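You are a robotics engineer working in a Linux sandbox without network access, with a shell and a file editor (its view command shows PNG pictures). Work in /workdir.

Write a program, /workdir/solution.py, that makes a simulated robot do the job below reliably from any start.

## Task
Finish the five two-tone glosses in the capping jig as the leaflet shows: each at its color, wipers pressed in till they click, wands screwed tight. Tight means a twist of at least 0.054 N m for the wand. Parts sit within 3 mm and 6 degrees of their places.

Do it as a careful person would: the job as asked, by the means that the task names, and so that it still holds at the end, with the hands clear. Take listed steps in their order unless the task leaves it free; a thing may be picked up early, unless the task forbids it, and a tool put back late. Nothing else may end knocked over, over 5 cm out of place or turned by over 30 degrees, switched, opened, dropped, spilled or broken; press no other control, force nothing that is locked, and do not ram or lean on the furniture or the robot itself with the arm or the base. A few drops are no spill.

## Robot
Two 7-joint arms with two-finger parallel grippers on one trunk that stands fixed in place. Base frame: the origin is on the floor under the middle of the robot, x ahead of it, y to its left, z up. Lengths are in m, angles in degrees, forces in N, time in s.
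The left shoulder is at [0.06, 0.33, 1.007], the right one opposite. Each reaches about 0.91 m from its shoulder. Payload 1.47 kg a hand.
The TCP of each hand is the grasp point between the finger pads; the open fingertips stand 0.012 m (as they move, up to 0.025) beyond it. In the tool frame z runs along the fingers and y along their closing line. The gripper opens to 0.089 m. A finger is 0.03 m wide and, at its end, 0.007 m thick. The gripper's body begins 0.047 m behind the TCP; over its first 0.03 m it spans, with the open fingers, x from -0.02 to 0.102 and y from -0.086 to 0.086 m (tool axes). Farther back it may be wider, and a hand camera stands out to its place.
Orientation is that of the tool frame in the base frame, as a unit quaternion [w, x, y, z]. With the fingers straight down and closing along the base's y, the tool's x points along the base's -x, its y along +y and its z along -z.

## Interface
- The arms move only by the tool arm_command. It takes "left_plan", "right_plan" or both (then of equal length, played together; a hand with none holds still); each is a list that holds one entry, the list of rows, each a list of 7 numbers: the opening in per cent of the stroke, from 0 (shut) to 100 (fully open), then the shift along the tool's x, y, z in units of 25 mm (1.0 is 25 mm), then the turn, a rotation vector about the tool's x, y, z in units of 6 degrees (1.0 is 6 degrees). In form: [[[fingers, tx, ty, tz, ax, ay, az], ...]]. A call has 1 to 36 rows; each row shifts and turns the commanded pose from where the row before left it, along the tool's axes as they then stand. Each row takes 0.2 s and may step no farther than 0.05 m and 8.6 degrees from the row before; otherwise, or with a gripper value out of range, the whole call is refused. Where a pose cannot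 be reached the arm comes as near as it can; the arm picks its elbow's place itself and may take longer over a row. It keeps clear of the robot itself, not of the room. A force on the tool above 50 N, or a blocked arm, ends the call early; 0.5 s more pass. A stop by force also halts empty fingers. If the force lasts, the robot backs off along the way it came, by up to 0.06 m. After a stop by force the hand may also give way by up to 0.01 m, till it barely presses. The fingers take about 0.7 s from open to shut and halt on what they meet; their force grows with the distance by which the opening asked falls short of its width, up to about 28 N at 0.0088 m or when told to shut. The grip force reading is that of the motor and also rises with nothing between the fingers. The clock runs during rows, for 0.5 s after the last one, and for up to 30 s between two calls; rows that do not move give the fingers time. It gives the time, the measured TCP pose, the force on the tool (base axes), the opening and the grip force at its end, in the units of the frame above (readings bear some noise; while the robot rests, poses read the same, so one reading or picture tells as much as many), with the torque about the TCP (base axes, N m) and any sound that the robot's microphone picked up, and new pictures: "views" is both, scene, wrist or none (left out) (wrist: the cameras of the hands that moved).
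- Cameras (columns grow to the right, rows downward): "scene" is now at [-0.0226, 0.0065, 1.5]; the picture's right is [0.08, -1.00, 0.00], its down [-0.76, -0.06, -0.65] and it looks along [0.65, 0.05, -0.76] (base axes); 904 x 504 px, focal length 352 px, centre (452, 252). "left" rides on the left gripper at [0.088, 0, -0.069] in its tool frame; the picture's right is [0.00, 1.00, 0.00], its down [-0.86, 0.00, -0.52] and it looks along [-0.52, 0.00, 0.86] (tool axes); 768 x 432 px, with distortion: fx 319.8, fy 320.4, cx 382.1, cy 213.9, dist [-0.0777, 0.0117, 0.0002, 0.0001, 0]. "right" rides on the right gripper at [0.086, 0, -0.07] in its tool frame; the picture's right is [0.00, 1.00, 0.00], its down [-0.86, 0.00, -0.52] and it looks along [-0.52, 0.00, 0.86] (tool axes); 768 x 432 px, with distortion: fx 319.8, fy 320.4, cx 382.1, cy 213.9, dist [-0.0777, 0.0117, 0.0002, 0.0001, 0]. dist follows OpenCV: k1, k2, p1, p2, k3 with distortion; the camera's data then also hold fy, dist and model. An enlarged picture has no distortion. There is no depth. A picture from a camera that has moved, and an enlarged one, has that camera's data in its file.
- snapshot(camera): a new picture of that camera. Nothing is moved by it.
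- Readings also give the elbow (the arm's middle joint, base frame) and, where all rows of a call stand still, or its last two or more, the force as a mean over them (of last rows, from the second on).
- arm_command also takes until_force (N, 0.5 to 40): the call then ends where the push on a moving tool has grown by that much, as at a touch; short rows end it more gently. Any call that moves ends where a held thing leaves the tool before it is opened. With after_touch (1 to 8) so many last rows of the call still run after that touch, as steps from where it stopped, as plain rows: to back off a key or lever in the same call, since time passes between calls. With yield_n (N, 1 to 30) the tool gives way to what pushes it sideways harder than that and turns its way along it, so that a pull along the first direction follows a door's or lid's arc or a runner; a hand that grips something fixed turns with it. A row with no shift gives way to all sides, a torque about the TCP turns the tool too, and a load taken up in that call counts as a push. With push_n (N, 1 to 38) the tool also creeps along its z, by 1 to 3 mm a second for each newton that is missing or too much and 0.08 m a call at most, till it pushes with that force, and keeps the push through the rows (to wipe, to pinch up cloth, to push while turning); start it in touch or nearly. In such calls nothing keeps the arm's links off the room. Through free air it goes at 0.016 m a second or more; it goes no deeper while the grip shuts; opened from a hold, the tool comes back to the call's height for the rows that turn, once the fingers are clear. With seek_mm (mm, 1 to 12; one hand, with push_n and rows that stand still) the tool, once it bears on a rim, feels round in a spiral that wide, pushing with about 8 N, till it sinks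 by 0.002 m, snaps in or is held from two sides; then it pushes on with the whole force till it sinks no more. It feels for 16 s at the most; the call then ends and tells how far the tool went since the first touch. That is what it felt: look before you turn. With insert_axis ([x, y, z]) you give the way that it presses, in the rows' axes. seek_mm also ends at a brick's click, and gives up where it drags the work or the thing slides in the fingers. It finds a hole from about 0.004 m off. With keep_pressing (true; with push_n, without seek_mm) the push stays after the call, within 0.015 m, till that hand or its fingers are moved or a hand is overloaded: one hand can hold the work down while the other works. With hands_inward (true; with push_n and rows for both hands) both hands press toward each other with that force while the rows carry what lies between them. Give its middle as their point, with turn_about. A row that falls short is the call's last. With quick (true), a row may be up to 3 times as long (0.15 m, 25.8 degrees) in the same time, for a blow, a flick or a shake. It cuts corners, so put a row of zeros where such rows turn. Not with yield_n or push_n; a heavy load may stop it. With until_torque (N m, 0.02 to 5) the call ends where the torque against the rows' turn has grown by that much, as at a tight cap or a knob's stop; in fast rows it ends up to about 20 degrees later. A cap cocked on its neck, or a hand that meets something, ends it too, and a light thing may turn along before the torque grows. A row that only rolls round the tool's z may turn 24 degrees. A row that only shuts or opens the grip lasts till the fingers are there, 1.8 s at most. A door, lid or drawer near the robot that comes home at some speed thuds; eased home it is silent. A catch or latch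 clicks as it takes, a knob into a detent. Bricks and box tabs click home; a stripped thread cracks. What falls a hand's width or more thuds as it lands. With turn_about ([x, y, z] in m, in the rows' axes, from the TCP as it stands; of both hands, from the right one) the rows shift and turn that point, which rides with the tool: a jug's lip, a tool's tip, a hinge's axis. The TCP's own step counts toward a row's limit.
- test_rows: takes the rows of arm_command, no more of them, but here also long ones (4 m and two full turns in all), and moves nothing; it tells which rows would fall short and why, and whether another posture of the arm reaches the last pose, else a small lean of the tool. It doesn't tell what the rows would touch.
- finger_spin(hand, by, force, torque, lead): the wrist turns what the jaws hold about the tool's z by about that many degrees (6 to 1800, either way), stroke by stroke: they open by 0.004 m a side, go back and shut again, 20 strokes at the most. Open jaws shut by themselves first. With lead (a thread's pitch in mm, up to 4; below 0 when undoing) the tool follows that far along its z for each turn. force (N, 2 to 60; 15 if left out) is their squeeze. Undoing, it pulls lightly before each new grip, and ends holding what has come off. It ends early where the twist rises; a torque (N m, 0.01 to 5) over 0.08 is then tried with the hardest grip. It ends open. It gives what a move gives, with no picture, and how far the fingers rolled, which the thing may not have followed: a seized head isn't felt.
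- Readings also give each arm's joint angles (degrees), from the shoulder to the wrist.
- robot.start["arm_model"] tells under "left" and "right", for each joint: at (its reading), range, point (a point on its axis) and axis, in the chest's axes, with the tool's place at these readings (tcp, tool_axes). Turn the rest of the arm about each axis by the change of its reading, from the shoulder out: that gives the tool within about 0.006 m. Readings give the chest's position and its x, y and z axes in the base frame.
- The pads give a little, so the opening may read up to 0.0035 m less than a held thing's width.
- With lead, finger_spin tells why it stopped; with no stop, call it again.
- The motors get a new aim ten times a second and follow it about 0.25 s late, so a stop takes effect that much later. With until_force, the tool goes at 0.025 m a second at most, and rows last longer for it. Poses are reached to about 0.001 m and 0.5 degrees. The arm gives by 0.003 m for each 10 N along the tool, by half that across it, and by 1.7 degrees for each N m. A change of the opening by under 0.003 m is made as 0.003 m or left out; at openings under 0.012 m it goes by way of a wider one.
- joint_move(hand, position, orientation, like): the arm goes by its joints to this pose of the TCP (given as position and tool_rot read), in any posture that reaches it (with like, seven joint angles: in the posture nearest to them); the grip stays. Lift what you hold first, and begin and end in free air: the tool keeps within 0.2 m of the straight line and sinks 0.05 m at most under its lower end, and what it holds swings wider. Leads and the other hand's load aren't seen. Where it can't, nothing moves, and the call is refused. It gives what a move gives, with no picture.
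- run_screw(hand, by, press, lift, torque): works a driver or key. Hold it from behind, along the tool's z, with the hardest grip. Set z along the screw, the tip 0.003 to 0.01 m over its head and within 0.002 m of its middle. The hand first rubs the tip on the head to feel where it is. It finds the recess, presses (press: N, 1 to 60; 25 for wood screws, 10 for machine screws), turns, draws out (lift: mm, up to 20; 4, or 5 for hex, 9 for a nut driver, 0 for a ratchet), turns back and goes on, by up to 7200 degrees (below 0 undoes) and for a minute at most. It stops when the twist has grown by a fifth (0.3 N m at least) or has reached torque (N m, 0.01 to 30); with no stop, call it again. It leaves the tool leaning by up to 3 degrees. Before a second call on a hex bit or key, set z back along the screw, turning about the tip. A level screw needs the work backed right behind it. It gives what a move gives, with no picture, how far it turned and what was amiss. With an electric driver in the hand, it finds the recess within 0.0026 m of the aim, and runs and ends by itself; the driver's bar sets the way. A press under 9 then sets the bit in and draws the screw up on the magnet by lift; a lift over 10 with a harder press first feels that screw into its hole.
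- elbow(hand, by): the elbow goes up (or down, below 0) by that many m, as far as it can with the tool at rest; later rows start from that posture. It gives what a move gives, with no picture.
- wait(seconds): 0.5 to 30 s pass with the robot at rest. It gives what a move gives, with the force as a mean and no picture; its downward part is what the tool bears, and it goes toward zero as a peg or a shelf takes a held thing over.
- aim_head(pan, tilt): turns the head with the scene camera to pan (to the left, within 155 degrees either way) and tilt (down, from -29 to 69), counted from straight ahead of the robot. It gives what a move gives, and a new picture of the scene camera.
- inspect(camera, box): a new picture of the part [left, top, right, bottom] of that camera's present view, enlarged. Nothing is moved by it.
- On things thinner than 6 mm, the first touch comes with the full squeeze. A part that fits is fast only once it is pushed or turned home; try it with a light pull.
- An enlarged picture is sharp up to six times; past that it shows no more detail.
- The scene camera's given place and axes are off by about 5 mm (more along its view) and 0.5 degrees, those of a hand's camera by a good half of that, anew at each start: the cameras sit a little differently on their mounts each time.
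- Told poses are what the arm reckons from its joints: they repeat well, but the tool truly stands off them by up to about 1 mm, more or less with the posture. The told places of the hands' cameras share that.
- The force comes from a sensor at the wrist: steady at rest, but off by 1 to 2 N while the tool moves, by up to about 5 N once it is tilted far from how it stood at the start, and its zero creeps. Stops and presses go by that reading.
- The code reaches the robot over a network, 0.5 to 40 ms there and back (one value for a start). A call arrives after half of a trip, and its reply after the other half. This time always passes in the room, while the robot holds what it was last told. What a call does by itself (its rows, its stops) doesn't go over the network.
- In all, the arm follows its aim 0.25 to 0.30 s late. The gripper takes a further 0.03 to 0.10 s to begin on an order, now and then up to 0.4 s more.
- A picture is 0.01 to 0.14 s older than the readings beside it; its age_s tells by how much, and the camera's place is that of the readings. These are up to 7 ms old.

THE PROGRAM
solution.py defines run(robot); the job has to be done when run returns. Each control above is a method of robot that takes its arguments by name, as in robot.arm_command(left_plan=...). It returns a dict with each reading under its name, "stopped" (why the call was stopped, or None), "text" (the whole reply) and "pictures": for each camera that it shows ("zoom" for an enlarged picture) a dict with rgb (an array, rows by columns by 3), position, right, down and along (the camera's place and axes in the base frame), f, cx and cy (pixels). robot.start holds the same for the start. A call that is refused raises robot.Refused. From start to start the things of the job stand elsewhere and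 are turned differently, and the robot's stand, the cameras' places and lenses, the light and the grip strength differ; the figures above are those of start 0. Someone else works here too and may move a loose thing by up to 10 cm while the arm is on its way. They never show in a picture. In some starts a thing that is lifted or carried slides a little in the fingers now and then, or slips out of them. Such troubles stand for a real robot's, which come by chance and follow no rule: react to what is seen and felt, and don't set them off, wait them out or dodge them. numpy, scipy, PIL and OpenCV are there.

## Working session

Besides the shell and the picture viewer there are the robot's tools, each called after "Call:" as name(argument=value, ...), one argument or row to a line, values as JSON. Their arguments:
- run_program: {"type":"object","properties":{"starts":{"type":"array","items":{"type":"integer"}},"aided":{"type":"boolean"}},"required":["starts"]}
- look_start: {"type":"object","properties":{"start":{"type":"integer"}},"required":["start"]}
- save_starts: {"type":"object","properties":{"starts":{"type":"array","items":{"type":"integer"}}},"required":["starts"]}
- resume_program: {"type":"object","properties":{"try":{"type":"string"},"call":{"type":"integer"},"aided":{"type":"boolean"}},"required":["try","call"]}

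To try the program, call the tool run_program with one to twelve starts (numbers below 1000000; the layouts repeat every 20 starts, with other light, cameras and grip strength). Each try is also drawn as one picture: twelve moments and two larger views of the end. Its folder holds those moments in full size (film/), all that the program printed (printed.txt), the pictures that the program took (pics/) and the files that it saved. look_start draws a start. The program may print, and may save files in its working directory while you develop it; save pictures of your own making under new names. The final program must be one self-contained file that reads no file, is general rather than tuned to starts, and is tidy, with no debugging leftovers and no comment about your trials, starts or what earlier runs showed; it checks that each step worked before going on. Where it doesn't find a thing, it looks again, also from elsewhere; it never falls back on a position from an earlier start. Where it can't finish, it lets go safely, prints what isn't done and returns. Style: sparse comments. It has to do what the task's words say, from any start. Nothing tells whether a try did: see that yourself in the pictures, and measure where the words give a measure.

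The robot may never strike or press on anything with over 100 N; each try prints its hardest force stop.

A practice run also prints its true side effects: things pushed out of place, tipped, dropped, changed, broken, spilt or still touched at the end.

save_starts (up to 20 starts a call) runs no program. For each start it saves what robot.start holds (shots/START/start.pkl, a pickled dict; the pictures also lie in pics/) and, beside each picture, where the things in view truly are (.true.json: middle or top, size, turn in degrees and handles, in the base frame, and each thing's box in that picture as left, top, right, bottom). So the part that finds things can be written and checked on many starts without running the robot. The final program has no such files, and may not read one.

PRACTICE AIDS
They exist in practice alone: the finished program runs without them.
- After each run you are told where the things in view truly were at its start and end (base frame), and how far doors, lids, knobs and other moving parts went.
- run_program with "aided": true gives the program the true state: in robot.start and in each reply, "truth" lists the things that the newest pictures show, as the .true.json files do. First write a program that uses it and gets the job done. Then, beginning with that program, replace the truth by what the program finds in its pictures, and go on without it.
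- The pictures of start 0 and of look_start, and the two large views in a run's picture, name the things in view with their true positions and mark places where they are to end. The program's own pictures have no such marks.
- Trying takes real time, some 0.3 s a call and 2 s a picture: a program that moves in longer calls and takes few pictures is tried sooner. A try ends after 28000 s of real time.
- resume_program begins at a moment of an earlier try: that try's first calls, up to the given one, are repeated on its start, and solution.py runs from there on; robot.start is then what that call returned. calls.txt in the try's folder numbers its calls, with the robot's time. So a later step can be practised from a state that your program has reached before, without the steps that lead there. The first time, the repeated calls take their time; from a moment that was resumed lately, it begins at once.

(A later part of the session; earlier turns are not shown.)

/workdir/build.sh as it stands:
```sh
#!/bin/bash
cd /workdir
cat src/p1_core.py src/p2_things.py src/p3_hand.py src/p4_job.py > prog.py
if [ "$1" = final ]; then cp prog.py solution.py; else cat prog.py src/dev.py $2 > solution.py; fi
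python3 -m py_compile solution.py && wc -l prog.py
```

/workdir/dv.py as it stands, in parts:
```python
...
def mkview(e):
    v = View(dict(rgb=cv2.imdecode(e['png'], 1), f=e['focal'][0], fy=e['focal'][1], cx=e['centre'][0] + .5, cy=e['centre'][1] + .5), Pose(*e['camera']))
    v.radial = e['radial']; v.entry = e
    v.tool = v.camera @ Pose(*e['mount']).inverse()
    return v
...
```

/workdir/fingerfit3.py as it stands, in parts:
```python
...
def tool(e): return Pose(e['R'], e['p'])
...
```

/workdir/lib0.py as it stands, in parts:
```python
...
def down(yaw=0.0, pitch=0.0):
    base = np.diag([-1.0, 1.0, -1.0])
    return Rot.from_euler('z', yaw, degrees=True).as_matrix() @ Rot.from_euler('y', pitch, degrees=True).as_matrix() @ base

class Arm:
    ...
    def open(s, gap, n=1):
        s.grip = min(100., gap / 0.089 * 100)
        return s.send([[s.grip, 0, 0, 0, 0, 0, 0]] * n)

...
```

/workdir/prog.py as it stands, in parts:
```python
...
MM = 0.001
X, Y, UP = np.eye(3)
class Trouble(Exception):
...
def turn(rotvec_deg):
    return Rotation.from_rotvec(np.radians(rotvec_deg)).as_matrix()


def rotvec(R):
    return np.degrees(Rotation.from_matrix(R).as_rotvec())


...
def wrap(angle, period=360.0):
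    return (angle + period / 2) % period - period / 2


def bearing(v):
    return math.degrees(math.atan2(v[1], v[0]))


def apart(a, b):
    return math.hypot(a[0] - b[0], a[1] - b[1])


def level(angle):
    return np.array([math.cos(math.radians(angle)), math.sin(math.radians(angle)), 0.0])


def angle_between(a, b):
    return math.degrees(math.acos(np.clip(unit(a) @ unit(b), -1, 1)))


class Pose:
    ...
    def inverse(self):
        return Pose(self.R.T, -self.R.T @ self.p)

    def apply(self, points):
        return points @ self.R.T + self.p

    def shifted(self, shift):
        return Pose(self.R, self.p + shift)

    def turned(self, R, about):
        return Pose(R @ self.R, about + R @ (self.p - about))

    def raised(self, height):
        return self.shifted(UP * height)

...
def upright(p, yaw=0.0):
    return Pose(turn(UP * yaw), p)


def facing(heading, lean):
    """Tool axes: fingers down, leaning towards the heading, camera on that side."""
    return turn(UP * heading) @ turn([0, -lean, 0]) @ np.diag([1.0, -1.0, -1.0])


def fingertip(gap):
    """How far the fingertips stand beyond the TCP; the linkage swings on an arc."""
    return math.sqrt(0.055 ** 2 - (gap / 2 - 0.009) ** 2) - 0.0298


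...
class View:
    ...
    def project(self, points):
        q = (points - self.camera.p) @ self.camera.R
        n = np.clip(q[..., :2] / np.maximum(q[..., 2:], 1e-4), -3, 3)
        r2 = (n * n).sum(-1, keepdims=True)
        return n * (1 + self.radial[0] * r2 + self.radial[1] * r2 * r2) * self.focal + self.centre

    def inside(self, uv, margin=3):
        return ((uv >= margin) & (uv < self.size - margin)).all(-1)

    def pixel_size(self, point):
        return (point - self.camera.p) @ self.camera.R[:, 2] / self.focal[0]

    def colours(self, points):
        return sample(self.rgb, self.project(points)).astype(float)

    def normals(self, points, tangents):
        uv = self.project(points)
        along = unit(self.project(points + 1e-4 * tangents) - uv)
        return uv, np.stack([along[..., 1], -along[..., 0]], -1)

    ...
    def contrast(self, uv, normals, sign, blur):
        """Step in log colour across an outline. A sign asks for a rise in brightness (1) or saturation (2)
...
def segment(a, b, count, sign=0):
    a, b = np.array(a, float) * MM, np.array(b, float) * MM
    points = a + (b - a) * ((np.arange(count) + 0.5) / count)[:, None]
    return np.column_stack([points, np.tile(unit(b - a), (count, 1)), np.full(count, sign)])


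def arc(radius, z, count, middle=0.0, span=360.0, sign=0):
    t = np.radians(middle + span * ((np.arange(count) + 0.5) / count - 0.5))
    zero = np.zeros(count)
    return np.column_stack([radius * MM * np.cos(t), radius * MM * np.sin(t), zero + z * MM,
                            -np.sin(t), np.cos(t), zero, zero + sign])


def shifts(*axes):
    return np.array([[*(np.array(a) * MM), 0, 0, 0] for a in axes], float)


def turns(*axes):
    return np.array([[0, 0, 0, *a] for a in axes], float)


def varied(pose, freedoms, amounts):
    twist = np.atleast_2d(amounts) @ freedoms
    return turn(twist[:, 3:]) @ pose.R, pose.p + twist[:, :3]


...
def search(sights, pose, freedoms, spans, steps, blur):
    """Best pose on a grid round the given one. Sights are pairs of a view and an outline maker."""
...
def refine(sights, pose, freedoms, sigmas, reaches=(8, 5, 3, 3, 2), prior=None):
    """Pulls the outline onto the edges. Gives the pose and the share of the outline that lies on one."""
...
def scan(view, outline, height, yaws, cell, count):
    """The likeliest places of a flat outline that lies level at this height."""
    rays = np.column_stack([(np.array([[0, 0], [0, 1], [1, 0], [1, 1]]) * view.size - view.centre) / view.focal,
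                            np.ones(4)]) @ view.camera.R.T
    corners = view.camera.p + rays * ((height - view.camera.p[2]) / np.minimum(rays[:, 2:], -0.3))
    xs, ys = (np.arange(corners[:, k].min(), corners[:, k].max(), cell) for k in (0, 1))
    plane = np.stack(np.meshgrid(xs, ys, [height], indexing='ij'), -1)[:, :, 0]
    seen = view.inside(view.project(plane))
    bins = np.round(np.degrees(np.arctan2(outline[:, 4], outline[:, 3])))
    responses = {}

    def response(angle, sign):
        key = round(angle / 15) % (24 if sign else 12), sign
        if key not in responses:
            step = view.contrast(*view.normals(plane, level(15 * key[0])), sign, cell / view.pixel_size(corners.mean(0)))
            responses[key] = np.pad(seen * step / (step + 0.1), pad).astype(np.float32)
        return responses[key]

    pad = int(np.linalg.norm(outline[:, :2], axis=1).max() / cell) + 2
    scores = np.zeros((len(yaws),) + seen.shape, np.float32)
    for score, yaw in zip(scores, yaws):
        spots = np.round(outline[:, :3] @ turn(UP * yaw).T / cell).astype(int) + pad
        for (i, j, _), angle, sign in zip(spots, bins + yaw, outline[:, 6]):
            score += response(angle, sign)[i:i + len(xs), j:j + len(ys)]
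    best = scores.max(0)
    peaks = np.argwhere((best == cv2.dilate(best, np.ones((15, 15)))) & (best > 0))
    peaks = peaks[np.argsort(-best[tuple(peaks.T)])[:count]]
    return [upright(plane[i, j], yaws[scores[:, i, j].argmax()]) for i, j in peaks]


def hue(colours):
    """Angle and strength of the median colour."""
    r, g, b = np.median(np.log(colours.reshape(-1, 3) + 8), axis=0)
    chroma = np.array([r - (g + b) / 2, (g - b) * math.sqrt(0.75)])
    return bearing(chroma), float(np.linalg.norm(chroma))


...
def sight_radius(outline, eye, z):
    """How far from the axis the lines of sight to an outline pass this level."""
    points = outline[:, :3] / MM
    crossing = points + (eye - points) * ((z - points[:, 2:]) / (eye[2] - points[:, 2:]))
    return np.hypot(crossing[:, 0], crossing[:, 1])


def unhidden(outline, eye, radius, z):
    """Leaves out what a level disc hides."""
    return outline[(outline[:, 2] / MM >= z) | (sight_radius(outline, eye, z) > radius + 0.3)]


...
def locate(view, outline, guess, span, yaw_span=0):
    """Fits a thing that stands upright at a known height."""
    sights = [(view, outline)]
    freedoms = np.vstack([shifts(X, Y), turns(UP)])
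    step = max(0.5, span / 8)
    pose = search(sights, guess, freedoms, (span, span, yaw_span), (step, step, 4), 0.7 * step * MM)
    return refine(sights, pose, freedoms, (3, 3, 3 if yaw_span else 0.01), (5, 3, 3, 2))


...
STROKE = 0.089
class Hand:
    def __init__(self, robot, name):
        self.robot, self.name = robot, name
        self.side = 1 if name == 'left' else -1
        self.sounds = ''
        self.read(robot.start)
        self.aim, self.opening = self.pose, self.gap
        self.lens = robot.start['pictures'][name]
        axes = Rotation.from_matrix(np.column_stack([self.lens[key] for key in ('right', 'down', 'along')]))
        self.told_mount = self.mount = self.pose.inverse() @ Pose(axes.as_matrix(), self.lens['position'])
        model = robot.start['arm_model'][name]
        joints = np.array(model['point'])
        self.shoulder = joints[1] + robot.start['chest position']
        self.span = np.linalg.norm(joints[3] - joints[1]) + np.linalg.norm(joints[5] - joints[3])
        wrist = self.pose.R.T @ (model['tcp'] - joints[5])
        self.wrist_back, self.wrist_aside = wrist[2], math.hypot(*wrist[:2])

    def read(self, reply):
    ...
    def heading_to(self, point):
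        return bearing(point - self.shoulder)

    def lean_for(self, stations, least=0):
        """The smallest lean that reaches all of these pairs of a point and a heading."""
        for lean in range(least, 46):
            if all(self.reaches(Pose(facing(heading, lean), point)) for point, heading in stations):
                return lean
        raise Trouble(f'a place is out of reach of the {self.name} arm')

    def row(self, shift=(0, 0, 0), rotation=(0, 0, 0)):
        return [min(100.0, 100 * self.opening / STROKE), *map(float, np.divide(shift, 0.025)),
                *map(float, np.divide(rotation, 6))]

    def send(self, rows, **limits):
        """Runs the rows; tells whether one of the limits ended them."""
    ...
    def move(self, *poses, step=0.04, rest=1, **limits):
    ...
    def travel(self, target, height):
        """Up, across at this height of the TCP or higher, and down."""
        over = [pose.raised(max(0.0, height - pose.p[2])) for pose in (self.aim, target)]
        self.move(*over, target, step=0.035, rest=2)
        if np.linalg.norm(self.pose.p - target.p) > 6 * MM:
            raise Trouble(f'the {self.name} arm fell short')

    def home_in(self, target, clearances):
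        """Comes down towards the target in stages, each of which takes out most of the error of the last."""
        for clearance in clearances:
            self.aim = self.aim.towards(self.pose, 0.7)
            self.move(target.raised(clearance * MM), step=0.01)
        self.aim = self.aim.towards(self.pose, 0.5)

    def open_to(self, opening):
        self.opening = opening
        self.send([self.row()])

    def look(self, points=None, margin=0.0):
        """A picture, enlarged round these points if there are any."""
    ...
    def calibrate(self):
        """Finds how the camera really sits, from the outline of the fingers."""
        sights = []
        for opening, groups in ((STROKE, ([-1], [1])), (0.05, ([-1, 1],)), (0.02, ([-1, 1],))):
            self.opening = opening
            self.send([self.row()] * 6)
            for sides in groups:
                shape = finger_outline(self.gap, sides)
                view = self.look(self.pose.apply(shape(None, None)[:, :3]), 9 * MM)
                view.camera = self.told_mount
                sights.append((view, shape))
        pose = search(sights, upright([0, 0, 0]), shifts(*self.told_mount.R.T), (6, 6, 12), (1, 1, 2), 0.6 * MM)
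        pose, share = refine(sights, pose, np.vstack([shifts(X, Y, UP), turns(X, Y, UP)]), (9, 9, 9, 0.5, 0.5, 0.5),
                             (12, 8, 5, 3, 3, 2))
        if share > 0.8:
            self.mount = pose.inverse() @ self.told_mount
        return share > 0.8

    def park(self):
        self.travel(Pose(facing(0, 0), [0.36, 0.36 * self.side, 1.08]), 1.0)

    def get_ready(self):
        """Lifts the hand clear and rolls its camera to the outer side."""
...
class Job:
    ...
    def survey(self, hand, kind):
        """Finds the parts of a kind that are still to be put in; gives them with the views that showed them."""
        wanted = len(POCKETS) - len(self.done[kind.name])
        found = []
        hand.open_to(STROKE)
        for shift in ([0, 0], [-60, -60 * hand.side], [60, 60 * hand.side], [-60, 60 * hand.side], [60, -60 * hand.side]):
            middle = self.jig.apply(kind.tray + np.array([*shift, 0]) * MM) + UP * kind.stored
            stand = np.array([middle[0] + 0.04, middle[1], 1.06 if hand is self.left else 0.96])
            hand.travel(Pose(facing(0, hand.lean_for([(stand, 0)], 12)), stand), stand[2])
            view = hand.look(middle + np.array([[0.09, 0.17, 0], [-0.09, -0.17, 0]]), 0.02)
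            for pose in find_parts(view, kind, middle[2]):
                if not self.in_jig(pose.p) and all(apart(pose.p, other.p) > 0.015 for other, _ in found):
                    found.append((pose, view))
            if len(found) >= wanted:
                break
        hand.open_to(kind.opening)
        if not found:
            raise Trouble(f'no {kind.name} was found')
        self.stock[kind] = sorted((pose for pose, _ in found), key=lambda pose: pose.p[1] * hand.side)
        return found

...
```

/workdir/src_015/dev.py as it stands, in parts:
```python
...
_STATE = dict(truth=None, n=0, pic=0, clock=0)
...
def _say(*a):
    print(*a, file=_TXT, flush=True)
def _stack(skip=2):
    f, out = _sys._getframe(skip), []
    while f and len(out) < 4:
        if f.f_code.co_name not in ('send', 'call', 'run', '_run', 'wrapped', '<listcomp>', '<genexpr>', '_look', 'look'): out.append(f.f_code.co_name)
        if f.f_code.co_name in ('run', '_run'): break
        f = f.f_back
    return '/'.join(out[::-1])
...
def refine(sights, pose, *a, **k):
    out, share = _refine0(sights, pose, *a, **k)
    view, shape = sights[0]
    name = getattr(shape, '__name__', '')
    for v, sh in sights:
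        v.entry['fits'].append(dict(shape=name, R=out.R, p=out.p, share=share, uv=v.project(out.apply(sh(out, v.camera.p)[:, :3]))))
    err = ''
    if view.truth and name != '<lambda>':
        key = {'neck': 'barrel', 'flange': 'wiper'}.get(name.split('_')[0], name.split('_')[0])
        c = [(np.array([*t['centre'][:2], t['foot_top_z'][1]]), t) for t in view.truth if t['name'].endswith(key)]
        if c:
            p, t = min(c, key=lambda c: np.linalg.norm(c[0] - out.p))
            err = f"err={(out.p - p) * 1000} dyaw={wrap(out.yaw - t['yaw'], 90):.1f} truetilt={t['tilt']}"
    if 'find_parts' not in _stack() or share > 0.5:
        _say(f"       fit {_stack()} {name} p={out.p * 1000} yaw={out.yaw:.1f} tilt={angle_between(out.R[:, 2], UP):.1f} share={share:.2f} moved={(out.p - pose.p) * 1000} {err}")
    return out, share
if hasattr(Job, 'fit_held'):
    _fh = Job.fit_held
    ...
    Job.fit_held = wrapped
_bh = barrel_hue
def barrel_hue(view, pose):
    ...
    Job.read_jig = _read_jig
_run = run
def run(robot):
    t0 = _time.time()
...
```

View /workdir/v/a.png

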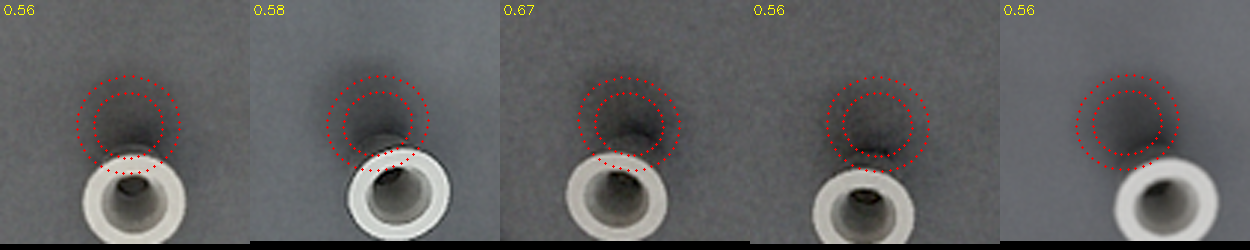

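```bash
cd /workdir && cat > src/p2_things.py <<'E'


def scan(view, outline, height, yaws, cell, count):
    """The likeliest places of a flat outline that lies level at this height."""
    frame = (np.array([[0, 0], [0, 1], [1, 0], [1, 1]]) * view.size - view.centre) / view.focal
    rays = np.column_stack([frame, np.ones(4)]) @ view.camera.R.T
    corners = view.camera.p + rays * ((height - view.camera.p[2]) / np.minimum(rays[:, 2:], -0.3))
    xs, ys = (np.arange(corners[:, k].min(), corners[:, k].max(), cell) for k in (0, 1))
    plane = np.stack(np.meshgrid(xs, ys, [height], indexing='ij'), -1)[:, :, 0]
    seen = view.inside(view.project(plane))
    blur = cell / view.pixel_size(corners.mean(0))
    pad = int(np.linalg.norm(outline[:, :2], axis=1).max() / cell) + 2
    responses = {}

    def response(angle, sign):
        key = round(angle / 15) % (24 if sign else 12), sign
        if key not in responses:
            step = view.contrast(*view.normals(plane, level(15 * key[0])), sign, blur)
            responses[key] = np.pad(seen * step / (step + 0.1), pad).astype(np.float32)
        return responses[key]

    angles = np.round(np.degrees(np.arctan2(outline[:, 4], outline[:, 3])))
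    scores = np.zeros((len(yaws),) + seen.shape, np.float32)
    for score, yaw in zip(scores, yaws):
        spots = np.round(outline[:, :3] @ turn(UP * yaw).T / cell).astype(int) + pad
        for (i, j, _), angle, sign in zip(spots, angles + yaw, outline[:, 6]):
            score += response(angle, sign)[i:i + len(xs), j:j + len(ys)]
    best = scores.max(0)
    peaks = np.argwhere((best == cv2.dilate(best, np.ones((15, 15)))) & (best > 0))
    peaks = peaks[np.argsort(-best[tuple(peaks.T)])[:count]]
    return [upright(plane[i, j], yaws[scores[:, i, j].argmax()]) for i, j in peaks]


def locate(view, outline, guess, span, yaw_span=0):
    """Fits a thing that stands upright at a known height."""
    sights = [(view, outline)]
    freedoms = np.vstack([shifts(X, Y), turns(UP)])
    step = max(0.5, span / 8)
    pose = search(sights, guess, freedoms, (span, span, yaw_span), (step, step, 4), 0.7 * step * MM)
    return refine(sights, pose, freedoms, (3, 3, 3 if yaw_span else 0.01), (5, 3, 3, 2))


def hue(colours):
    """Angle and strength of the median colour."""
    r, g, b = np.median(np.log(colours.reshape(-1, 3) + 8), axis=0)
    chroma = np.array([r - (g + b) / 2, (g - b) * math.sqrt(0.75)])
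    return bearing(chroma), float(np.linalg.norm(chroma))


def patch(middle, across, down):
    steps = np.linspace(-1, 1, 9)
    return (middle + steps[:, None, None] * across + steps[None, :, None] * down).reshape(-1, 3) * MM


# ---------------------------------------------------------------- the things
# Sizes are in mm. The frame of a thing lies in the middle of its top.

def rectangle(y, half_x, half_y, counts):
    c = [[-half_x, y - half_y, 0], [half_x, y - half_y, 0], [half_x, y + half_y, 0], [-half_x, y + half_y, 0]]
    return np.vstack([segment(c[k], c[(k + 1) % 4], counts[k % 2]) for k in range(4)])


def sight_radius(outline, eye, z):
    """How far from the axis the lines of sight to an outline pass this level."""
    points = outline[:, :3] / MM
    crossing = points + (eye - points) * ((z - points[:, 2:]) / (eye[2] - points[:, 2:]))
    return np.hypot(crossing[:, 0], crossing[:, 1])


def unhidden(outline, eye, radius, z):
    """Leaves out what a level disc hides."""
    return outline[(outline[:, 2] / MM >= z) | (sight_radius(outline, eye, z) > radius + 0.3)]


def seen_from(pose, eye):
    return pose.inverse().apply(eye) / MM


POCKETS = (-100, -50, 0, 50, 100)
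JIG = np.vstack([rectangle(0, 31.75, 129.9, (8, 30))] + [rectangle(y, 12.78, 12.78, (6, 6)) for y in POCKETS])
NECK = np.vstack([arc(8.4, 0, 30), arc(6.9, 0, 30, sign=-1)])
FLANGE = np.vstack([arc(8.63, 0, 40), arc(5.8, 0, 32)])
CAP = np.vstack([arc(10.8, 0, 36), arc(11.95, -1.3, 36)])


def finger_outline(gap, sides):
    lines = [segment([16.8, 6.88, -3], [16.8, 6.88, -12], 10), segment([15.8, 3.3, -1.6], [15.8, 5.8, -1.6], 6),
             segment([-10, 0, -1.5], [12, 0, -1.5], 16), segment([-13.8, 0, -5], [-13.8, 0, -27], 16)]
    if gap < 0.06:
        lines += [segment([8.43, 14, -17], [8.43, 14, -33], 12), segment([8.43, 9.5, -11.5], [8.43, 11.5, -11.5], 5)]
    finger = np.vstack(lines) + [0, gap / 2, fingertip(gap), 0, 0, 0, 0]
    outline = np.vstack([finger * [1, side, 1, 1, side, 1, 1] for side in sides])
    return lambda pose, eye: outline


def jig_outline(pose, eye):
    return JIG


def barrel_outline(pose, eye, in_pocket=False):
    eye = seen_from(pose, eye)
    shown = [eye @ level(90 * k) > 13 for k in range(4)]
    bands = [(-15, 16, -2)] + ([] if in_pocket else [(-63.05, 16, 2), (-70.4, 8, 0)])
    lines = [arc(8.5, -12, 12, bearing(eye), 140)] if math.hypot(*eye[:2]) > 30 else []
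    for k in range(4):
        out, across = level(90 * k), level(90 * k + 90)
        for z, count, sign in [(-11.2, 8, 0)] + bands * int(shown[k]):
            lines.append(segment(12 * out - 10 * across + UP * z, 12 * out + 10 * across + UP * z, count, sign))
        if shown[k] != shown[(k + 1) % 4]:
            corner = 11.83 * (out + across)
            lines.append(segment(corner - UP * 17, corner - UP * (45 if in_pocket else 63), 12))
    return np.vstack([NECK, unhidden(unhidden(np.vstack(lines), eye, 8.5, 0), eye, 8.5, -6)])


def neck_outline(pose, eye):
    return barrel_outline(pose, eye, in_pocket=True)


def flange_outline(pose, eye):
    return FLANGE


def held_wiper_outline(pose, eye):
    eye = seen_from(pose, eye)
    near = bearing(eye)
    bore = arc(3.3, -15.8, 30)
    return np.vstack([arc(8.63, 0, 14, near, 110), arc(8.63, 0, 14, near + 180, 110), arc(5.8, 0, 28),
                      unhidden(arc(8.63, -2, 12, near, 100), eye, 8.63, 0),
                      unhidden(arc(6.07, -13.4, 20, near, 150), eye, 8.7, -2), bore[sight_radius(bore, eye, 0) < 5.5]])


def wand_outline(pose, eye):
    eye = seen_from(pose, eye)
    half = math.degrees(math.acos(min(1.0, 11.95 / math.hypot(*eye[:2]))))
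    flanks = [11.95 * level(bearing(eye) + side * half) for side in (-1, 1)]
    below = [arc(11.95, -36.2, 20, bearing(eye), 2 * half)] + [segment(f - UP * 4, f - UP * 34, 10) for f in flanks]
    return np.vstack([CAP, *below]) if half > 30 else CAP


def label_hue(view, jig, y):
    return hue(view.colours(jig.apply(patch(np.array([-32, y, -17]), 8 * Y, 3 * UP))))


def barrel_hue(view, pose):
    face = level(90 * round(bearing(seen_from(pose, view.camera.p)) / 90))
    return hue(view.colours(pose.apply(patch(12 * face - 26 * UP, 8 * np.cross(UP, face), 8 * UP))))


def is_barrel(view, pose):
    eye = seen_from(pose, view.camera.p)
    return np.abs(eye[:2]).max() > 12 + 0.12 * eye[2] and barrel_hue(view, pose)[1] > 0.2


def is_wiper(view, pose):
    bore, flange, around = (np.median(view.colours(pose.apply(arc(r, 0, 24)[:, :3]))) for r in (3.5, 7.2, 11))
    return flange > max(1.15 * bore, around)


def is_wand(view, pose):
    top, flank = arc(6, 0, 24), arc(11.95, -12, 24, bearing(seen_from(pose, view.camera.p)), 90)
    tones = [hue(view.colours(pose.apply(ring[:, :3]))) for ring in (top, flank)]
    return any(abs(wrap(angle - 45)) < 30 and strength > 0.15 for angle, strength in tones)


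class Kind:
    """A kind of part, with its outlines when it stands ready, when it is held and when it is in the jig.

    Over the jig's top: `stored` is its top on the tray, `mouth` the opening that it goes into, `placed` its top there.
    It goes `sink` deep into that opening and may be let go `slack` short of that. Its point `depth` under the top is
    held at the tool's point `pinch`. `tray` is where the search for it starts, from the jig, at the height `overview`.
    """

    def __init__(self, name, top, outlines, looks_right, least_lean=0, **sizes):
        self.name, self.top, self.looks_right, self.least_lean = name, top, looks_right, least_lean
        self.outline, self.held_outline, self.placed_outline = outlines
        self.__dict__.update({key: np.multiply(value, MM) for key, value in sizes.items()})


BARREL = Kind('barrel', NECK, (barrel_outline, barrel_outline, neck_outline), is_barrel,
              length=71, width=24, stored=41, mouth=0, placed=47, sink=24, slack=2,
              opening=31, depth=22, pinch=(0, 0, 10), tray=(-50, 280, 0), overview=266)
WIPER = Kind('wiper', FLANGE, (flange_outline, held_wiper_outline, flange_outline), is_wiper, least_lean=20,
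             length=16, width=17.2, stored=-14, mouth=47, placed=50, sink=13, slack=9,
             opening=27, depth=1, pinch=(-4, 0, 19), tray=(-100, -300, 0), overview=166)
WAND = Kind('wand', CAP, (wand_outline, wand_outline, wand_outline), is_wand,
            length=83, width=24, stored=56, mouth=49, placed=77, sink=55, slack=3,
            opening=32, depth=14, pinch=(0, 0, 10), tray=(-20, -300, 0), overview=236)


def find_parts(view, kind, height):
    found = []
    for guess in scan(view, kind.top, height, [0], MM, 14):
        pose, share = locate(view, kind.outline, guess, 1.5, 44 * (kind is BARREL))
        if share > 0.58 and kind.looks_right(view, pose):
            found.append(pose)
    return found


def fit_jig(view, guess, span=8):
    sights = [(view, jig_outline)]
    freedoms = np.vstack([shifts(X, Y, UP), turns(UP)])
    pose = search(sights, guess, freedoms, (span, span, 1.5 * span, span // 4), (span / 4, span / 4, span / 3, 1),
                  span / 6 * MM)
    return refine(sights, pose, freedoms, (9, 9, 9, 3), (5, 3, 3, 2))


def fit_held(view, kind, tool, held):
    """The pose of a part in the hand, where it may have slid or swung. A wiper may also be cocked sideways."""
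    sights = [(view, kind.held_outline)]
    tilts = turns(tool.R[:, 1], np.cross(tool.R[:, 1], UP))
    freedoms = np.vstack([shifts(*tool.R.T), tilts])
    expected = tool @ held
    slid = search(sights, expected, freedoms, (6, 0, 16, 10, 0), (0.75, 1, 1, 2, 1), 0.4 * MM)
    guesses, sigmas, reaches = [slid], (3, 0.1, 3, 0.5, 0.01), (8, 5, 3, 3, 2)
    if kind is WIPER:
        angles = list(itertools.product((0, -4, 4, -8, 8, -12, 12), (0, -5, 5)))
        guesses = [Pose(R, p) for R, p in zip(*varied(Pose(expected.R, slid.p), tilts, angles))]
        sigmas, reaches = (3, 0.3, 3, 2, 2), (5, 4, 3, 3, 2)
    fits = [refine(sights, guess, freedoms, sigmas, reaches) for guess in [expected] + guesses]
    scores = [share - 0.004 * angle_between(pose.R[:, 2], expected.R[:, 2]) for pose, share in fits]
    scores[0] += 0.02
    return tool.inverse() @ fits[np.argmax(scores)][0]
E
cat > src/p4_job.py <<'E'


# ---------------------------------------------------------------- the job

JIG_TOP = 0.794
SCREWED_WAND = 72.5 * MM
THREAD_PITCH = 3 * MM
FIRM_TWIST = 0.12
MOST_SETBACKS = 7
STEPS = {'barrel': 'barrel put in', 'wiper': 'wiper put in', 'click': 'wiper pressed home',
         'wand': 'wand put in', 'twist': 'wand screwed tight'}


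def clear_height(hanging=0.0):
    """The TCP's height at which the fingers, or what hangs from them, pass over all parts."""
    return JIG_TOP + WAND.placed + 0.014 + max(hanging, 0.035)


def heading_for(hand, kind, pose):
    return wrap(pose.yaw, 90) if kind is BARREL else hand.heading_to(pose.p)


def grasp_of(kind, part, heading, lean):
    R = facing(heading, lean)
    return Pose(R, part.p - UP * kind.depth - R @ kind.pinch)


def plan_grasp(hand, kind, part, *others):
    """A grasp with a lean at which the other places are in reach too."""
    height = clear_height(kind.length)
    stations = [(np.array([*pose.p[:2], height]), heading_for(hand, kind, pose)) for pose in (part, *others)]
    return grasp_of(kind, part, stations[0][1], hand.lean_for(stations, kind.least_lean))


def sight(hand, kind, outline, guess, grasp):
    """Goes over a part and measures it from close by."""
    hand.open_to(kind.opening)
    hand.travel(grasp.raised(kind.depth + 0.032), clear_height())
    view = hand.look([guess.p, guess.p - UP * min(kind.length, 0.071)], 0.028)
    part, share = locate(view, outline, guess, 6, 8 * (kind is BARREL))
    if share < (0.45 if kind is WAND else 0.55):
        raise Trouble(f'a {kind.name} is not where it should be')
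    return part, view


def reach_round(hand, kind, grasp):
    hand.move(grasp.raised(kind.depth + 0.03), step=0.02)
    hand.home_in(grasp, [kind.depth + 0.02])
    if hand.move(grasp, step=0.005, until_force=4):
        raise Trouble(f'the fingers did not get round a {kind.name}')


def close_on(hand, kind):
    hand.open_to(0.0)
    if abs(hand.gap - kind.width) > 2 * MM:
        raise Trouble(f'the fingers missed a {kind.name}')


class Load:
    """A part in the hand: where it stood, its pose in the hand, and the pocket that it is meant for."""

    def __init__(self, hand, kind, origin, index):
        self.hand, self.kind, self.origin, self.index = hand, kind, origin, index
        self.held = hand.pose.inverse() @ origin
        self.held.p[1] = 0.0

    @property
    def top(self):
        return (self.hand.pose @ self.held).p

    @property
    def gone(self):
        return abs(self.hand.gap - self.kind.width) > 3 * MM

    def tool_at(self, place):
        return place @ self.held.inverse()


class Job:
    def __init__(self, robot):
        self.troubles = Trouble, robot.Refused
        self.left, self.right = Hand(robot, 'left'), Hand(robot, 'right')
        self.busy = self.load = None
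        self.jig = self.tones = self.tray_end = self.vacated = None
        self.stock = []
        self.done = {step: set() for step in STEPS}
        self.turned = [0.0] * len(POCKETS)
        self.setbacks = 0

    def open_pockets(self, step):
        return [index for index in range(len(POCKETS)) if index not in self.done[step]]

    def pocket(self, index, over_jig=0.0):
        return self.jig @ upright([0, POCKETS[index] * MM, over_jig])

    def in_jig(self, point):
        x, y, _ = self.jig.inverse().apply(point)
        return abs(x) < 0.035 and abs(y) < 0.133

    def use(self, hand):
        if self.busy not in (None, hand):
            self.busy.park()
        self.busy = hand
        return hand

    # ---- looking round

    def stand_at(self, hand, offset):
        hand.travel(Pose(facing(self.jig.yaw, 31), self.jig.apply(np.array(offset) * MM)), clear_height())

    def find_jig(self, hand):
        for spot in ([0.55, 0.05], [0.62, 0.05], [0.48, 0.05], [0.55, -0.12], [0.55, 0.2]):
            hand.travel(Pose(facing(0, 31), [*spot, 1.06]), 1.06)
            view = hand.look()
            for guess in scan(view, JIG, JIG_TOP, np.arange(-45, 46, 3), 2 * MM, 3):
                pose, share = fit_jig(view, guess)
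                if share > 0.87 - 0.03 * self.setbacks:
                    self.jig = pose
                    return
        raise Trouble('the jig was not found')

    def calibrate(self, hand):
        for offset in ([-90, 0, 56], [-60, 0, 120], [-90, 70, 56], [-90, -70, 56]):
            self.stand_at(hand, offset)
            if hand.calibrate():
                return
        raise Trouble(f'the {hand.name} camera does not show the fingers clearly')

    def read_jig(self, hand):
        """Measures the jig from close by and gives the hues of its labels."""
        for offset in ([-125, 0, 80], [-125, 0, 120], [-150, 20, 100]):
            self.stand_at(hand, offset)
            view = hand.look(self.jig.apply(JIG[:, :3]), 15 * MM)
            pose, share = fit_jig(view, self.jig)
            labels = [label_hue(view, pose, y) for y in POCKETS]
            if share > 0.8 and all(strength > 0.2 for _, strength in labels):
                self.jig = pose
                return [angle for angle, _ in labels]
        raise Trouble('the labels of the jig could not be read')

    def survey(self, hand, kind):
        """Finds the parts of a kind that are still to be put in; gives them with the views that showed them."""
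        found = []
        for x, y in ([0, 0], [-60, -60], [60, 60], [-60, 60], [60, -60]):
            middle = self.jig.apply(kind.tray + np.array([x, y * hand.side, 0]) * MM)
            stand = middle + X * 0.04 + UP * kind.overview
            hand.travel(Pose(facing(0, hand.lean_for([(stand, 0)], 12)), stand), stand[2])
            hand.open_to(STROKE)
            view = hand.look(middle + UP * kind.stored + np.array([[0.09, 0.17, 0], [-0.09, -0.17, 0]]), 0.02)
            for pose in find_parts(view, kind, middle[2] + kind.stored):
                if not self.in_jig(pose.p) and all(apart(pose.p, other.p) > 0.015 for other, _ in found):
                    found.append((pose, view))
            if len(found) >= len(self.open_pockets(kind.name)):
                break
        if not found:
            raise Trouble(f'no {kind.name} was found')
        self.stock = sorted((pose for pose, _ in found), key=lambda pose: pose.p[1] * hand.side)
        return found

    def look_round(self):
        for hand in (self.left, self.right):
            hand.get_ready()
        hand = self.use(self.left)
        self.find_jig(hand)
        self.calibrate(hand)
        tones = self.read_jig(hand)
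        hues = [barrel_hue(view, pose)[0] for pose, view in self.survey(hand, BARREL)]
        for barrel, index in zip(*linear_sum_assignment(wrap(np.subtract.outer(hues, tones)) ** 2)):
            tones[index] = hues[barrel]
        self.tones, self.tray_end = tones, self.stock[-1].p[1]

    def bring_in_right_hand(self):
        hand = self.use(self.right)
        self.stock = []
        self.calibrate(hand)
        pose, share = fit_jig(hand.look(self.jig.apply(JIG[:, :3]), 15 * MM), self.jig, 4)
        if share > 0.5:
            self.jig = pose

    def sight_placed(self, hand, kind, index):
        guess = self.pocket(index, kind.placed)
        return sight(hand, kind, kind.placed_outline, guess, plan_grasp(hand, kind, guess))[0]

    # ---- picking up and setting down

    def is_cramped(self, barrel):
        """The hand is widest along its closing line: too wide for the tray's end, where the leaflet stands."""
        offsets = [barrel.inverse().apply(other.p) for other in self.stock if other is not barrel]
        return barrel.p[1] > self.tray_end - 0.015 or any(abs(x) < 0.03 and abs(y) < 0.038 for x, y, _ in offsets)

    def next_part(self, hand, kind):
        if not self.stock:
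            self.survey(hand, kind)
        free = [part for part in self.stock if kind is not BARREL or not self.is_cramped(part)]
        part = free[self.setbacks % len(free)] if free else self.stock[0]
        self.stock.remove(part)
        return part if free or self.vacated is None else self.move_aside(hand, part)

    def grip(self, hand, kind, part, grasp, index):
        reach_round(hand, kind, grasp)
        close_on(hand, kind)
        self.load = Load(hand, kind, upright(part.p, grasp.yaw), index)
        hand.move(hand.aim.raised(0.012), step=0.004, rest=0)

    def set_down(self, hand, place):
        kind, target = self.load.kind, self.load.tool_at(place)
        hand.travel(target.raised(kind.sink + 0.012), clear_height(kind.length))
        hand.move(target.raised(-0.003), step=0.004, until_force=4)
        hand.open_to(kind.opening)
        self.load = None
        hand.move(hand.aim.raised(kind.depth + 0.03), step=0.02)

    def move_aside(self, hand, barrel):
        """Takes a barrel by its front and back and stands it where the one before it stood."""
        barrel, _ = sight(hand, BARREL, barrel_outline, barrel, grasp_of(BARREL, barrel, barrel.yaw - 90, -8))
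        self.grip(hand, BARREL, barrel, grasp_of(BARREL, barrel, barrel.yaw - 90, -8), None)
        self.set_down(hand, upright(self.vacated.p, barrel.yaw - 90))
        return upright(self.vacated.p, barrel.yaw)

    def fetch_barrel(self, hand):
        barrel = self.next_part(hand, BARREL)
        barrel, view = sight(hand, BARREL, barrel_outline, barrel, plan_grasp(hand, BARREL, barrel))
        tone = barrel_hue(view, barrel)[0]
        index = min(self.open_pockets('barrel'), key=lambda k: abs(wrap(self.tones[k] - tone)))
        self.grip(hand, BARREL, barrel, plan_grasp(hand, BARREL, barrel, self.pocket(index)), index)

    def fetch(self, hand, kind, index):
        part = self.next_part(hand, kind)
        part, _ = sight(hand, kind, kind.outline, part, plan_grasp(hand, kind, part, self.pocket(index)))
        self.grip(hand, kind, part, plan_grasp(hand, kind, part, self.pocket(index)), index)

    # ---- putting in

    def aim(self, hand, mouth, heading):
        """Measures the load and the opening that it goes into in one picture; gives the opening's middle."""
        load, kind = self.load, self.load.kind
        if load.gone:
            raise Trouble(f'a {kind.name} slipped out')
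        points = [load.top, load.top - UP * kind.length, mouth.p, mouth.p - UP * 0.02]
        view = hand.look(points, 0.035 if kind is BARREL else 0.018)
        load.held = fit_held(view, kind, hand.pose, load.held)
        if kind is BARREL:
            jig, share = fit_jig(view, self.jig, 3)
            found = (jig @ self.jig.inverse() @ mouth).shifted(-0.7 * MM * level(heading))
        else:
            found, share = locate(view, neck_outline if kind is WIPER else flange_outline, mouth, 3)
        return np.array([*found.p[:2], mouth.p[2]]) if share > 0.4 else mouth.p

    def insert(self, hand):
        """Lowers the load into its place by feel and lets go; gives where its top then is."""
        load, kind = self.load, self.load.kind
        mouth = self.pocket(load.index, kind.mouth)
        heading = heading_for(hand, kind, mouth)
        standoff = level(heading) * (0.0 if kind is BARREL else 0.018)
        waiting = upright(mouth.p - standoff + UP * (kind.length + 0.012), heading)
        hand.travel(load.tool_at(waiting).raised(0.012), clear_height(kind.length))
        for attempt in range(9):
            if hand.move(load.tool_at(waiting), step=0.006, rest=2, until_force=4):
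                hand.move(hand.aim.raised(0.008), rest=2)
            spiral = level(heading + 43 + 137 * attempt) * 0.4 * MM * math.sqrt(attempt)
            seat = upright(self.aim(hand, mouth, heading) + UP * (kind.placed - kind.mouth), heading)
            target = load.tool_at(seat.shifted(spiral))
            over = target.raised(kind.sink + 0.012)
            hand.move(hand.aim.raised(max(0.0, over.p[2] - hand.aim.p[2])), over)
            hand.home_in(target.raised(kind.sink), (0.007, 0.003))
            hand.move(target.raised(0.004 if kind is WIPER else -0.002), step=0.003, until_force=4)
            if load.top[2] - seat.p[2] < kind.slack and not load.gone:
                hand.open_to(kind.opening)
                self.load = None
                self.done[kind.name].add(load.index)
                self.vacated = load.origin
                return seat
            hand.move(over, step=0.01)
        raise Trouble(f'a {kind.name} would not go in')

    def press(self, hand, seat, index):
        """Presses a wiper home with the lower edge of the fingertips."""
        heading = hand.heading_to(seat.p)
        lean = hand.lean_for([(seat.p + UP * 0.06, heading)], 3)
        R = facing(heading, lean)
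        touch = Pose(R, seat.p - R @ np.array([-min(lean * 2, 12.5) * MM, 0, fingertip(0.01)]))
        hand.move(hand.aim.raised(0.025), step=0.01, rest=0)
        hand.open_to(0.01)
        hand.move(touch.raised(0.015))
        hand.sounds = ''
        hand.move(touch.raised(-0.004), step=0.003, until_force=3)
        for force in (23, 32):
            hand.move(hand.aim.raised(-0.032), step=0.001, until_force=force)
            if 'snap' in hand.sounds:
                self.done['click'].add(index)
                break
        hand.move(touch.raised(0.02), step=0.01, rest=0)
        if index not in self.done['click']:
            raise Trouble('a wiper did not click')

    # ---- screwing

    @staticmethod
    def wring(hand, cap, unloaded):
        """Turns a snug cap on in small steps; tells whether the twist came up firm."""
        for step in range(20):
            hand.move(hand.aim.turned(turn(-1.5 * UP), cap.p))
            twist = hand.torque[2] - unloaded
            if twist >= FIRM_TWIST:
                return True
            if step > 6 and twist < 0.03:
                break
        return False

    def tighten(self, hand, index):
        """Turns a wand in strokes about its own axis, following the thread down."""
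        cap = self.sight_placed(hand, WAND, index)
        heading = hand.heading_to(cap.p)
        swing = 70 if hand.lean_for([(cap.p + UP * 0.05, heading)]) == 0 else 45
        lean = hand.lean_for([(cap.p + UP * 0.05, heading + k * swing) for k in (-1, 0, 1)])

        def station(angle, further=0.0):
            sunk = min(THREAD_PITCH * (self.turned[index] + further) / 360, WAND.placed - SCREWED_WAND)
            return grasp_of(WAND, cap.raised(-sunk), heading + swing - angle, lean)

        def sweep(first, last):
            return np.linspace(first, last, math.ceil(abs(last - first) / 8) + 1)[1:]

        reach_round(hand, WAND, station(0))
        angle, snug, firm = 0.0, False, False
        for _ in range(30):
            if angle > 2 * swing - 30:
                hand.move(*map(station, sweep(angle, 0)))
                angle = 0.0
            unloaded = hand.torque[2]
            close_on(hand, WAND)
            if snug:
                snug, firm = False, self.wring(hand, cap, unloaded)
            else:
                snug = hand.move(*[station(a, a - angle) for a in sweep(angle, 2 * swing)], until_torque=0.05)
            loaded = hand.torque[2]
            hand.open_to(WAND.opening)
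            snug = snug or loaded - hand.torque[2] > 0.035
            reached = wrap(heading - hand.pose.yaw) + swing
            self.turned[index] += max(reached - angle, 0.0)
            angle = reached
            if firm or self.turned[index] > 1100:
                break
        hand.move(hand.aim.raised(0.045), step=0.015, rest=0)
        if not firm or self.turned[index] < 300:
            raise Trouble('a wand jammed early' if firm else 'a wand did not come tight')
        self.done['twist'].add(index)

    # ---- the order of work

    def next_step(self):
        if self.tones is None:
            self.look_round()
        elif self.open_pockets('barrel'):
            self.fetch_barrel(self.left)
            self.insert(self.left)
        elif not self.right.calibrated:
            self.bring_in_right_hand()
        elif self.open_pockets('click'):
            index = self.open_pockets('click')[-1]
            if index in self.done['wiper']:
                seat = self.sight_placed(self.right, WIPER, index)
            else:
                self.fetch(self.right, WIPER, index)
                seat = self.insert(self.right)
            self.press(self.right, seat, index)
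            if not self.open_pockets('wiper'):
                self.stock = []
        elif self.open_pockets('wand'):
            self.fetch(self.right, WAND, self.open_pockets('wand')[-1])
            self.insert(self.right)
        else:
            index = self.open_pockets('twist')[0]
            self.tighten(self.use(self.left if self.pocket(index).p[1] > 0 else self.right), index)

    def let_go(self, hand):
        """Puts back what the hand carries, or else just loosens it, and lifts it clear."""
        hand.aim = hand.pose
        if self.load and not self.load.gone:
            self.set_down(hand, self.load.origin)
        elif hand.opening < hand.gap - 2 * MM:
            hand.open_to(min(hand.gap + 0.008, STROKE))
        self.load = None
        hand.move(hand.aim.raised(max(0.0, clear_height() - hand.aim.p[2])), step=0.02)

    def recover(self, hand):
        load = self.load
        fell_over_jig = load and load.gone and load.index is not None and self.in_jig(load.top)
        self.stock = []
        self.let_go(hand)
        if fell_over_jig:
            self.sight_placed(hand, load.kind, load.index)
            self.done[load.kind.name].add(load.index)

    def work(self):
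        while self.open_pockets('twist') and self.setbacks < MOST_SETBACKS:
            try:
                if self.setbacks and self.busy:
                    self.recover(self.busy)
                self.next_step()
                self.setbacks = 0
            except self.troubles as trouble:
                self.setbacks += 1
                print('Setback:', trouble)

    def finish(self):
        for _ in range(3 if self.busy else 0):
            try:
                self.let_go(self.busy)
                self.use(None)
                break
            except self.troubles as trouble:
                print('Setback:', trouble)
        for step, words in STEPS.items():
            if self.open_pockets(step):
                print(f'Not done: {words} at pockets {[k + 1 for k in self.open_pockets(step)]}, counted from the right')


def run(robot):
    job = Job(robot)
    try:
        job.work()
    finally:
        job.finish()
E
python3 - <<'E'
p='/workdir/src/p3_hand.py'; s=open(p).read()
s=s.replace("self.move(target.raised(clearance * MM), step=0.01)","self.move(target.raised(clearance), step=0.01)")
s=s.replace("""        self.opening = opening
        self.send([self.row()])

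    def look""","""        if opening != self.opening:
            self.opening = opening
            self.send([self.row()])

    def look""")
s=s.replace("""        if share > 0.8:
            self.mount = pose.inverse() @ self.told_mount
        return share > 0.8""","""        if share > 0.8:
            self.mount, self.calibrated = pose.inverse() @ self.told_mount, True
        return share > 0.8""")
s=s.replace("""        self.sounds = ''
        self.read(robot.start)""","""        self.sounds, self.calibrated = '', False
        self.read(robot.start)""")
open(p,'w').write(s)
p='/workdir/src/dev.py'; s=open(p).read()
a=s.index("if hasattr(Job, 'fit_held')"); b=s.index("_bh = barrel_hue")
s=s[:a]+'''_fh = fit_held
def fit_held(view, kind, tool, held):
    _STATE['quiet'] = True
    out = _fh(view, kind, tool, held)
    _STATE['quiet'] = False
    view.entry['fits'].clear()
    w = tool @ out
    p, share = refine([(view, kind.held_outline)], w, shifts(X), (0.001,), (2,))
    _say(f"       HELD {kind.name} was={held.p * 1000} change={(out.p - held.p) * 1000} turn={rotvec(out.R @ held.R.T)} share={share:.2f}")
    return out
'''+s[b:]
s=s.replace("""    if 'find_parts' not in _stack() or share > 0.5:""","""    if ('find_parts' not in _stack() or share > 0.5) and not _STATE.get('quiet'):""")
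s=s.replace("{'neck': 'barrel', 'flange': 'wiper'}","{'neck': 'barrel', 'flange': 'wiper', 'held': 'wiper'}")
s=s.replace("'_look', 'look')","'_look', 'look', 'work', 'next_step')")
s=s.replace("_run = run\n","_print = print\ndef print(*a, **k):\n    _print(*a, **k)\n    if 'file' not in k: _print('       PRINT', *a, file=_TXT, flush=True)\n_run = run\n")
open(p,'w').write(s)
E
./build.sh dev; python3 -m pyflakes prog.py 2>&1 | head; awk 'length>120' prog.py
```

```text
1042 prog.py
python3.13: No module named pyflakes
                print(f'Not done: {words} at pockets {[k + 1 for k in self.open_pockets(step)]}, counted from the right')
```

```bash
cd /workdir && python3 - <<'E'
p='src/p4_job.py'; s=open(p).read()
def rep(a,b,n=1):
    global s
    assert s.count(a)==n,(a,s.count(a)); s=s.replace(a,b)
rep("""        self.stock = []
        self.done =""","""        self.stock = {}
        self.done =""")
rep("self.stock = sorted((pose","self.stock[kind] = sorted((pose")
rep("self.stock[-1].p[1]","self.stock[BARREL][-1].p[1]")
rep("""        hand = self.use(self.right)
        self.stock = []
""","""        hand = self.use(self.right)
""")
rep("for other in self.stock if other","for other in self.stock[BARREL] if other")
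rep("""        if not self.stock:
            self.survey(hand, kind)
        free = [part for part in self.stock if kind is not BARREL or not self.is_cramped(part)]
        part = free[self.setbacks % len(free)] if free else self.stock[0]
        self.stock.remove(part)
""","""        if not self.stock.get(kind):
            self.survey(hand, kind)
        free = [part for part in self.stock[kind] if kind is not BARREL or not self.is_cramped(part)]
        part = free[self.setbacks % len(free)] if free else self.stock[kind][0]
        self.stock[kind].remove(part)
""")
rep("""            if not self.open_pockets('wiper'):
                self.stock = []
""","")
rep("""        self.stock = []
        self.let_go""","""        self.stock.clear()
        self.let_go""")
rep("""            if self.open_pockets(step):
                print(f'Not done: {words} at pockets {[k + 1 for k in self.open_pockets(step)]}, counted from the right')
""","""            for index in self.open_pockets(step):
                print(f'Not done at pocket {index + 1} from the right: {words}')
""")
open(p,'w').write(s)
p='src/p2_things.py'; s=open(p).read()
rep("sink=24, slack=2","slack=4"); rep("sink=13, ",""); rep("sink=55, ","")
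rep("""sizes.items()})
""","""sizes.items()})
        self.sink = self.mouth + self.length - self.placed
""")
open(p,'w').write(s)
E
./build.sh dev; grep -h "tighten/open_to" runs/01[45]*/log.txt | grep -o "gap=[0-9.]*" | sort | uniq -c | head -8; cat > t_held2.py <<'E'
from dv import *
import pickle,sys,collections,time
from multiprocessing import Pool
A=[e for e in pickle.load(open('allviews.pkl','rb')) if e['where'].endswith('aim_at')]
K={'wand_outline':WAND,'wiper_outline':WIPER,'barrel_outline':BARREL}
def one(i):
    e=A[i]; v=mkview(e); kind=K[e['fits'][0]['shape']]; f=max(e['fits'][:2],key=lambda f:f['share'])
    rng=np.random.default_rng(i)
    t=min((t for t in e['truth'] if t['name'].endswith(kind.name)),key=lambda t:np.linalg.norm(np.array(t['centre'])-f['p']+UP*kind.length/2))
    g=upright(f['p']+v.tool.R@(rng.uniform(-1,1,3)*[2,0,0]*MM)+UP*MM*rng.uniform(-1,14 if kind is not WIPER else 5)*(i%2),Pose(f['R'],f['p']).yaw)
    t0=time.time(); w=v.tool@fit_held(v,kind,v.tool,v.tool.inverse()@g)
    c=w.apply(-UP*kind.length/2)
    return kind.name,e['run'],e['n'],*((c-t['centre'])*1000),angle_between(w.R[:,2],UP)-t['tilt'],time.time()-t0
R=Pool(2).map(one,range(len(A)))
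for k in K.values():
    g=[r for r in R if r[0]==k.name]; a=np.array([r[3:] for r in g]); print(k.name,len(g),a.mean(0),a.std(0),a.min(0),a.max(0))
    print('   ',[(r[1],r[2],np.array(r[3:7])) for r in g if np.abs(r[3:7]).max()>2.6])
E
python3 t_held2.py
```

```text
1040 prog.py
     54 gap=23.5
     23 gap=23.6
     42 gap=23.7
     86 gap=23.9
     63 gap=24.0
     14 gap=24.1
      2 gap=24.4
      1 gap=31.1
wand 58 [0.31 0.5  0.17 0.29 0.54] [0.76 0.67 1.18 0.92 0.07] [-3.81 -2.04 -3.77 -0.99  0.36] [1.53 1.9  7.31 5.98 0.67]
    [('014_start13', 236, array([-3.81, -1.3 , -3.77,  5.98])), ('014_start6', 223, array([0.43, 1.  , 7.31, 0.2 ])), ('015_start33', 251, array([-1.62, -2.04,  0.49,  3.83]))]
wiper 69 [ 0.19  0.31 -0.36 -0.1   0.77] [0.46 0.47 0.6  0.39 0.14] [-0.73 -0.95 -1.52 -0.85  0.48] [1.28 1.42 1.07 1.2  1.05]
    []
barrel 76 [-0.19 -0.06 -0.95 -0.01  0.73] [0.63 0.4  0.85 0.58 0.09] [-2.04 -0.97 -5.39 -1.79  0.51] [0.77 0.8  0.22 0.77 0.9 ]
    [('015_start29', 31, array([-1.04, -0.71, -2.63,  0.43])), ('015_start29', 66, array([-1.27, -0.37, -2.7 ,  0.13])), ('015_start29', 87, array([-2.04,  0.16, -2.64, -0.47])), ('015_start33', 45, array([-2.02, -0.88, -5.39,  0.45]))]
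```

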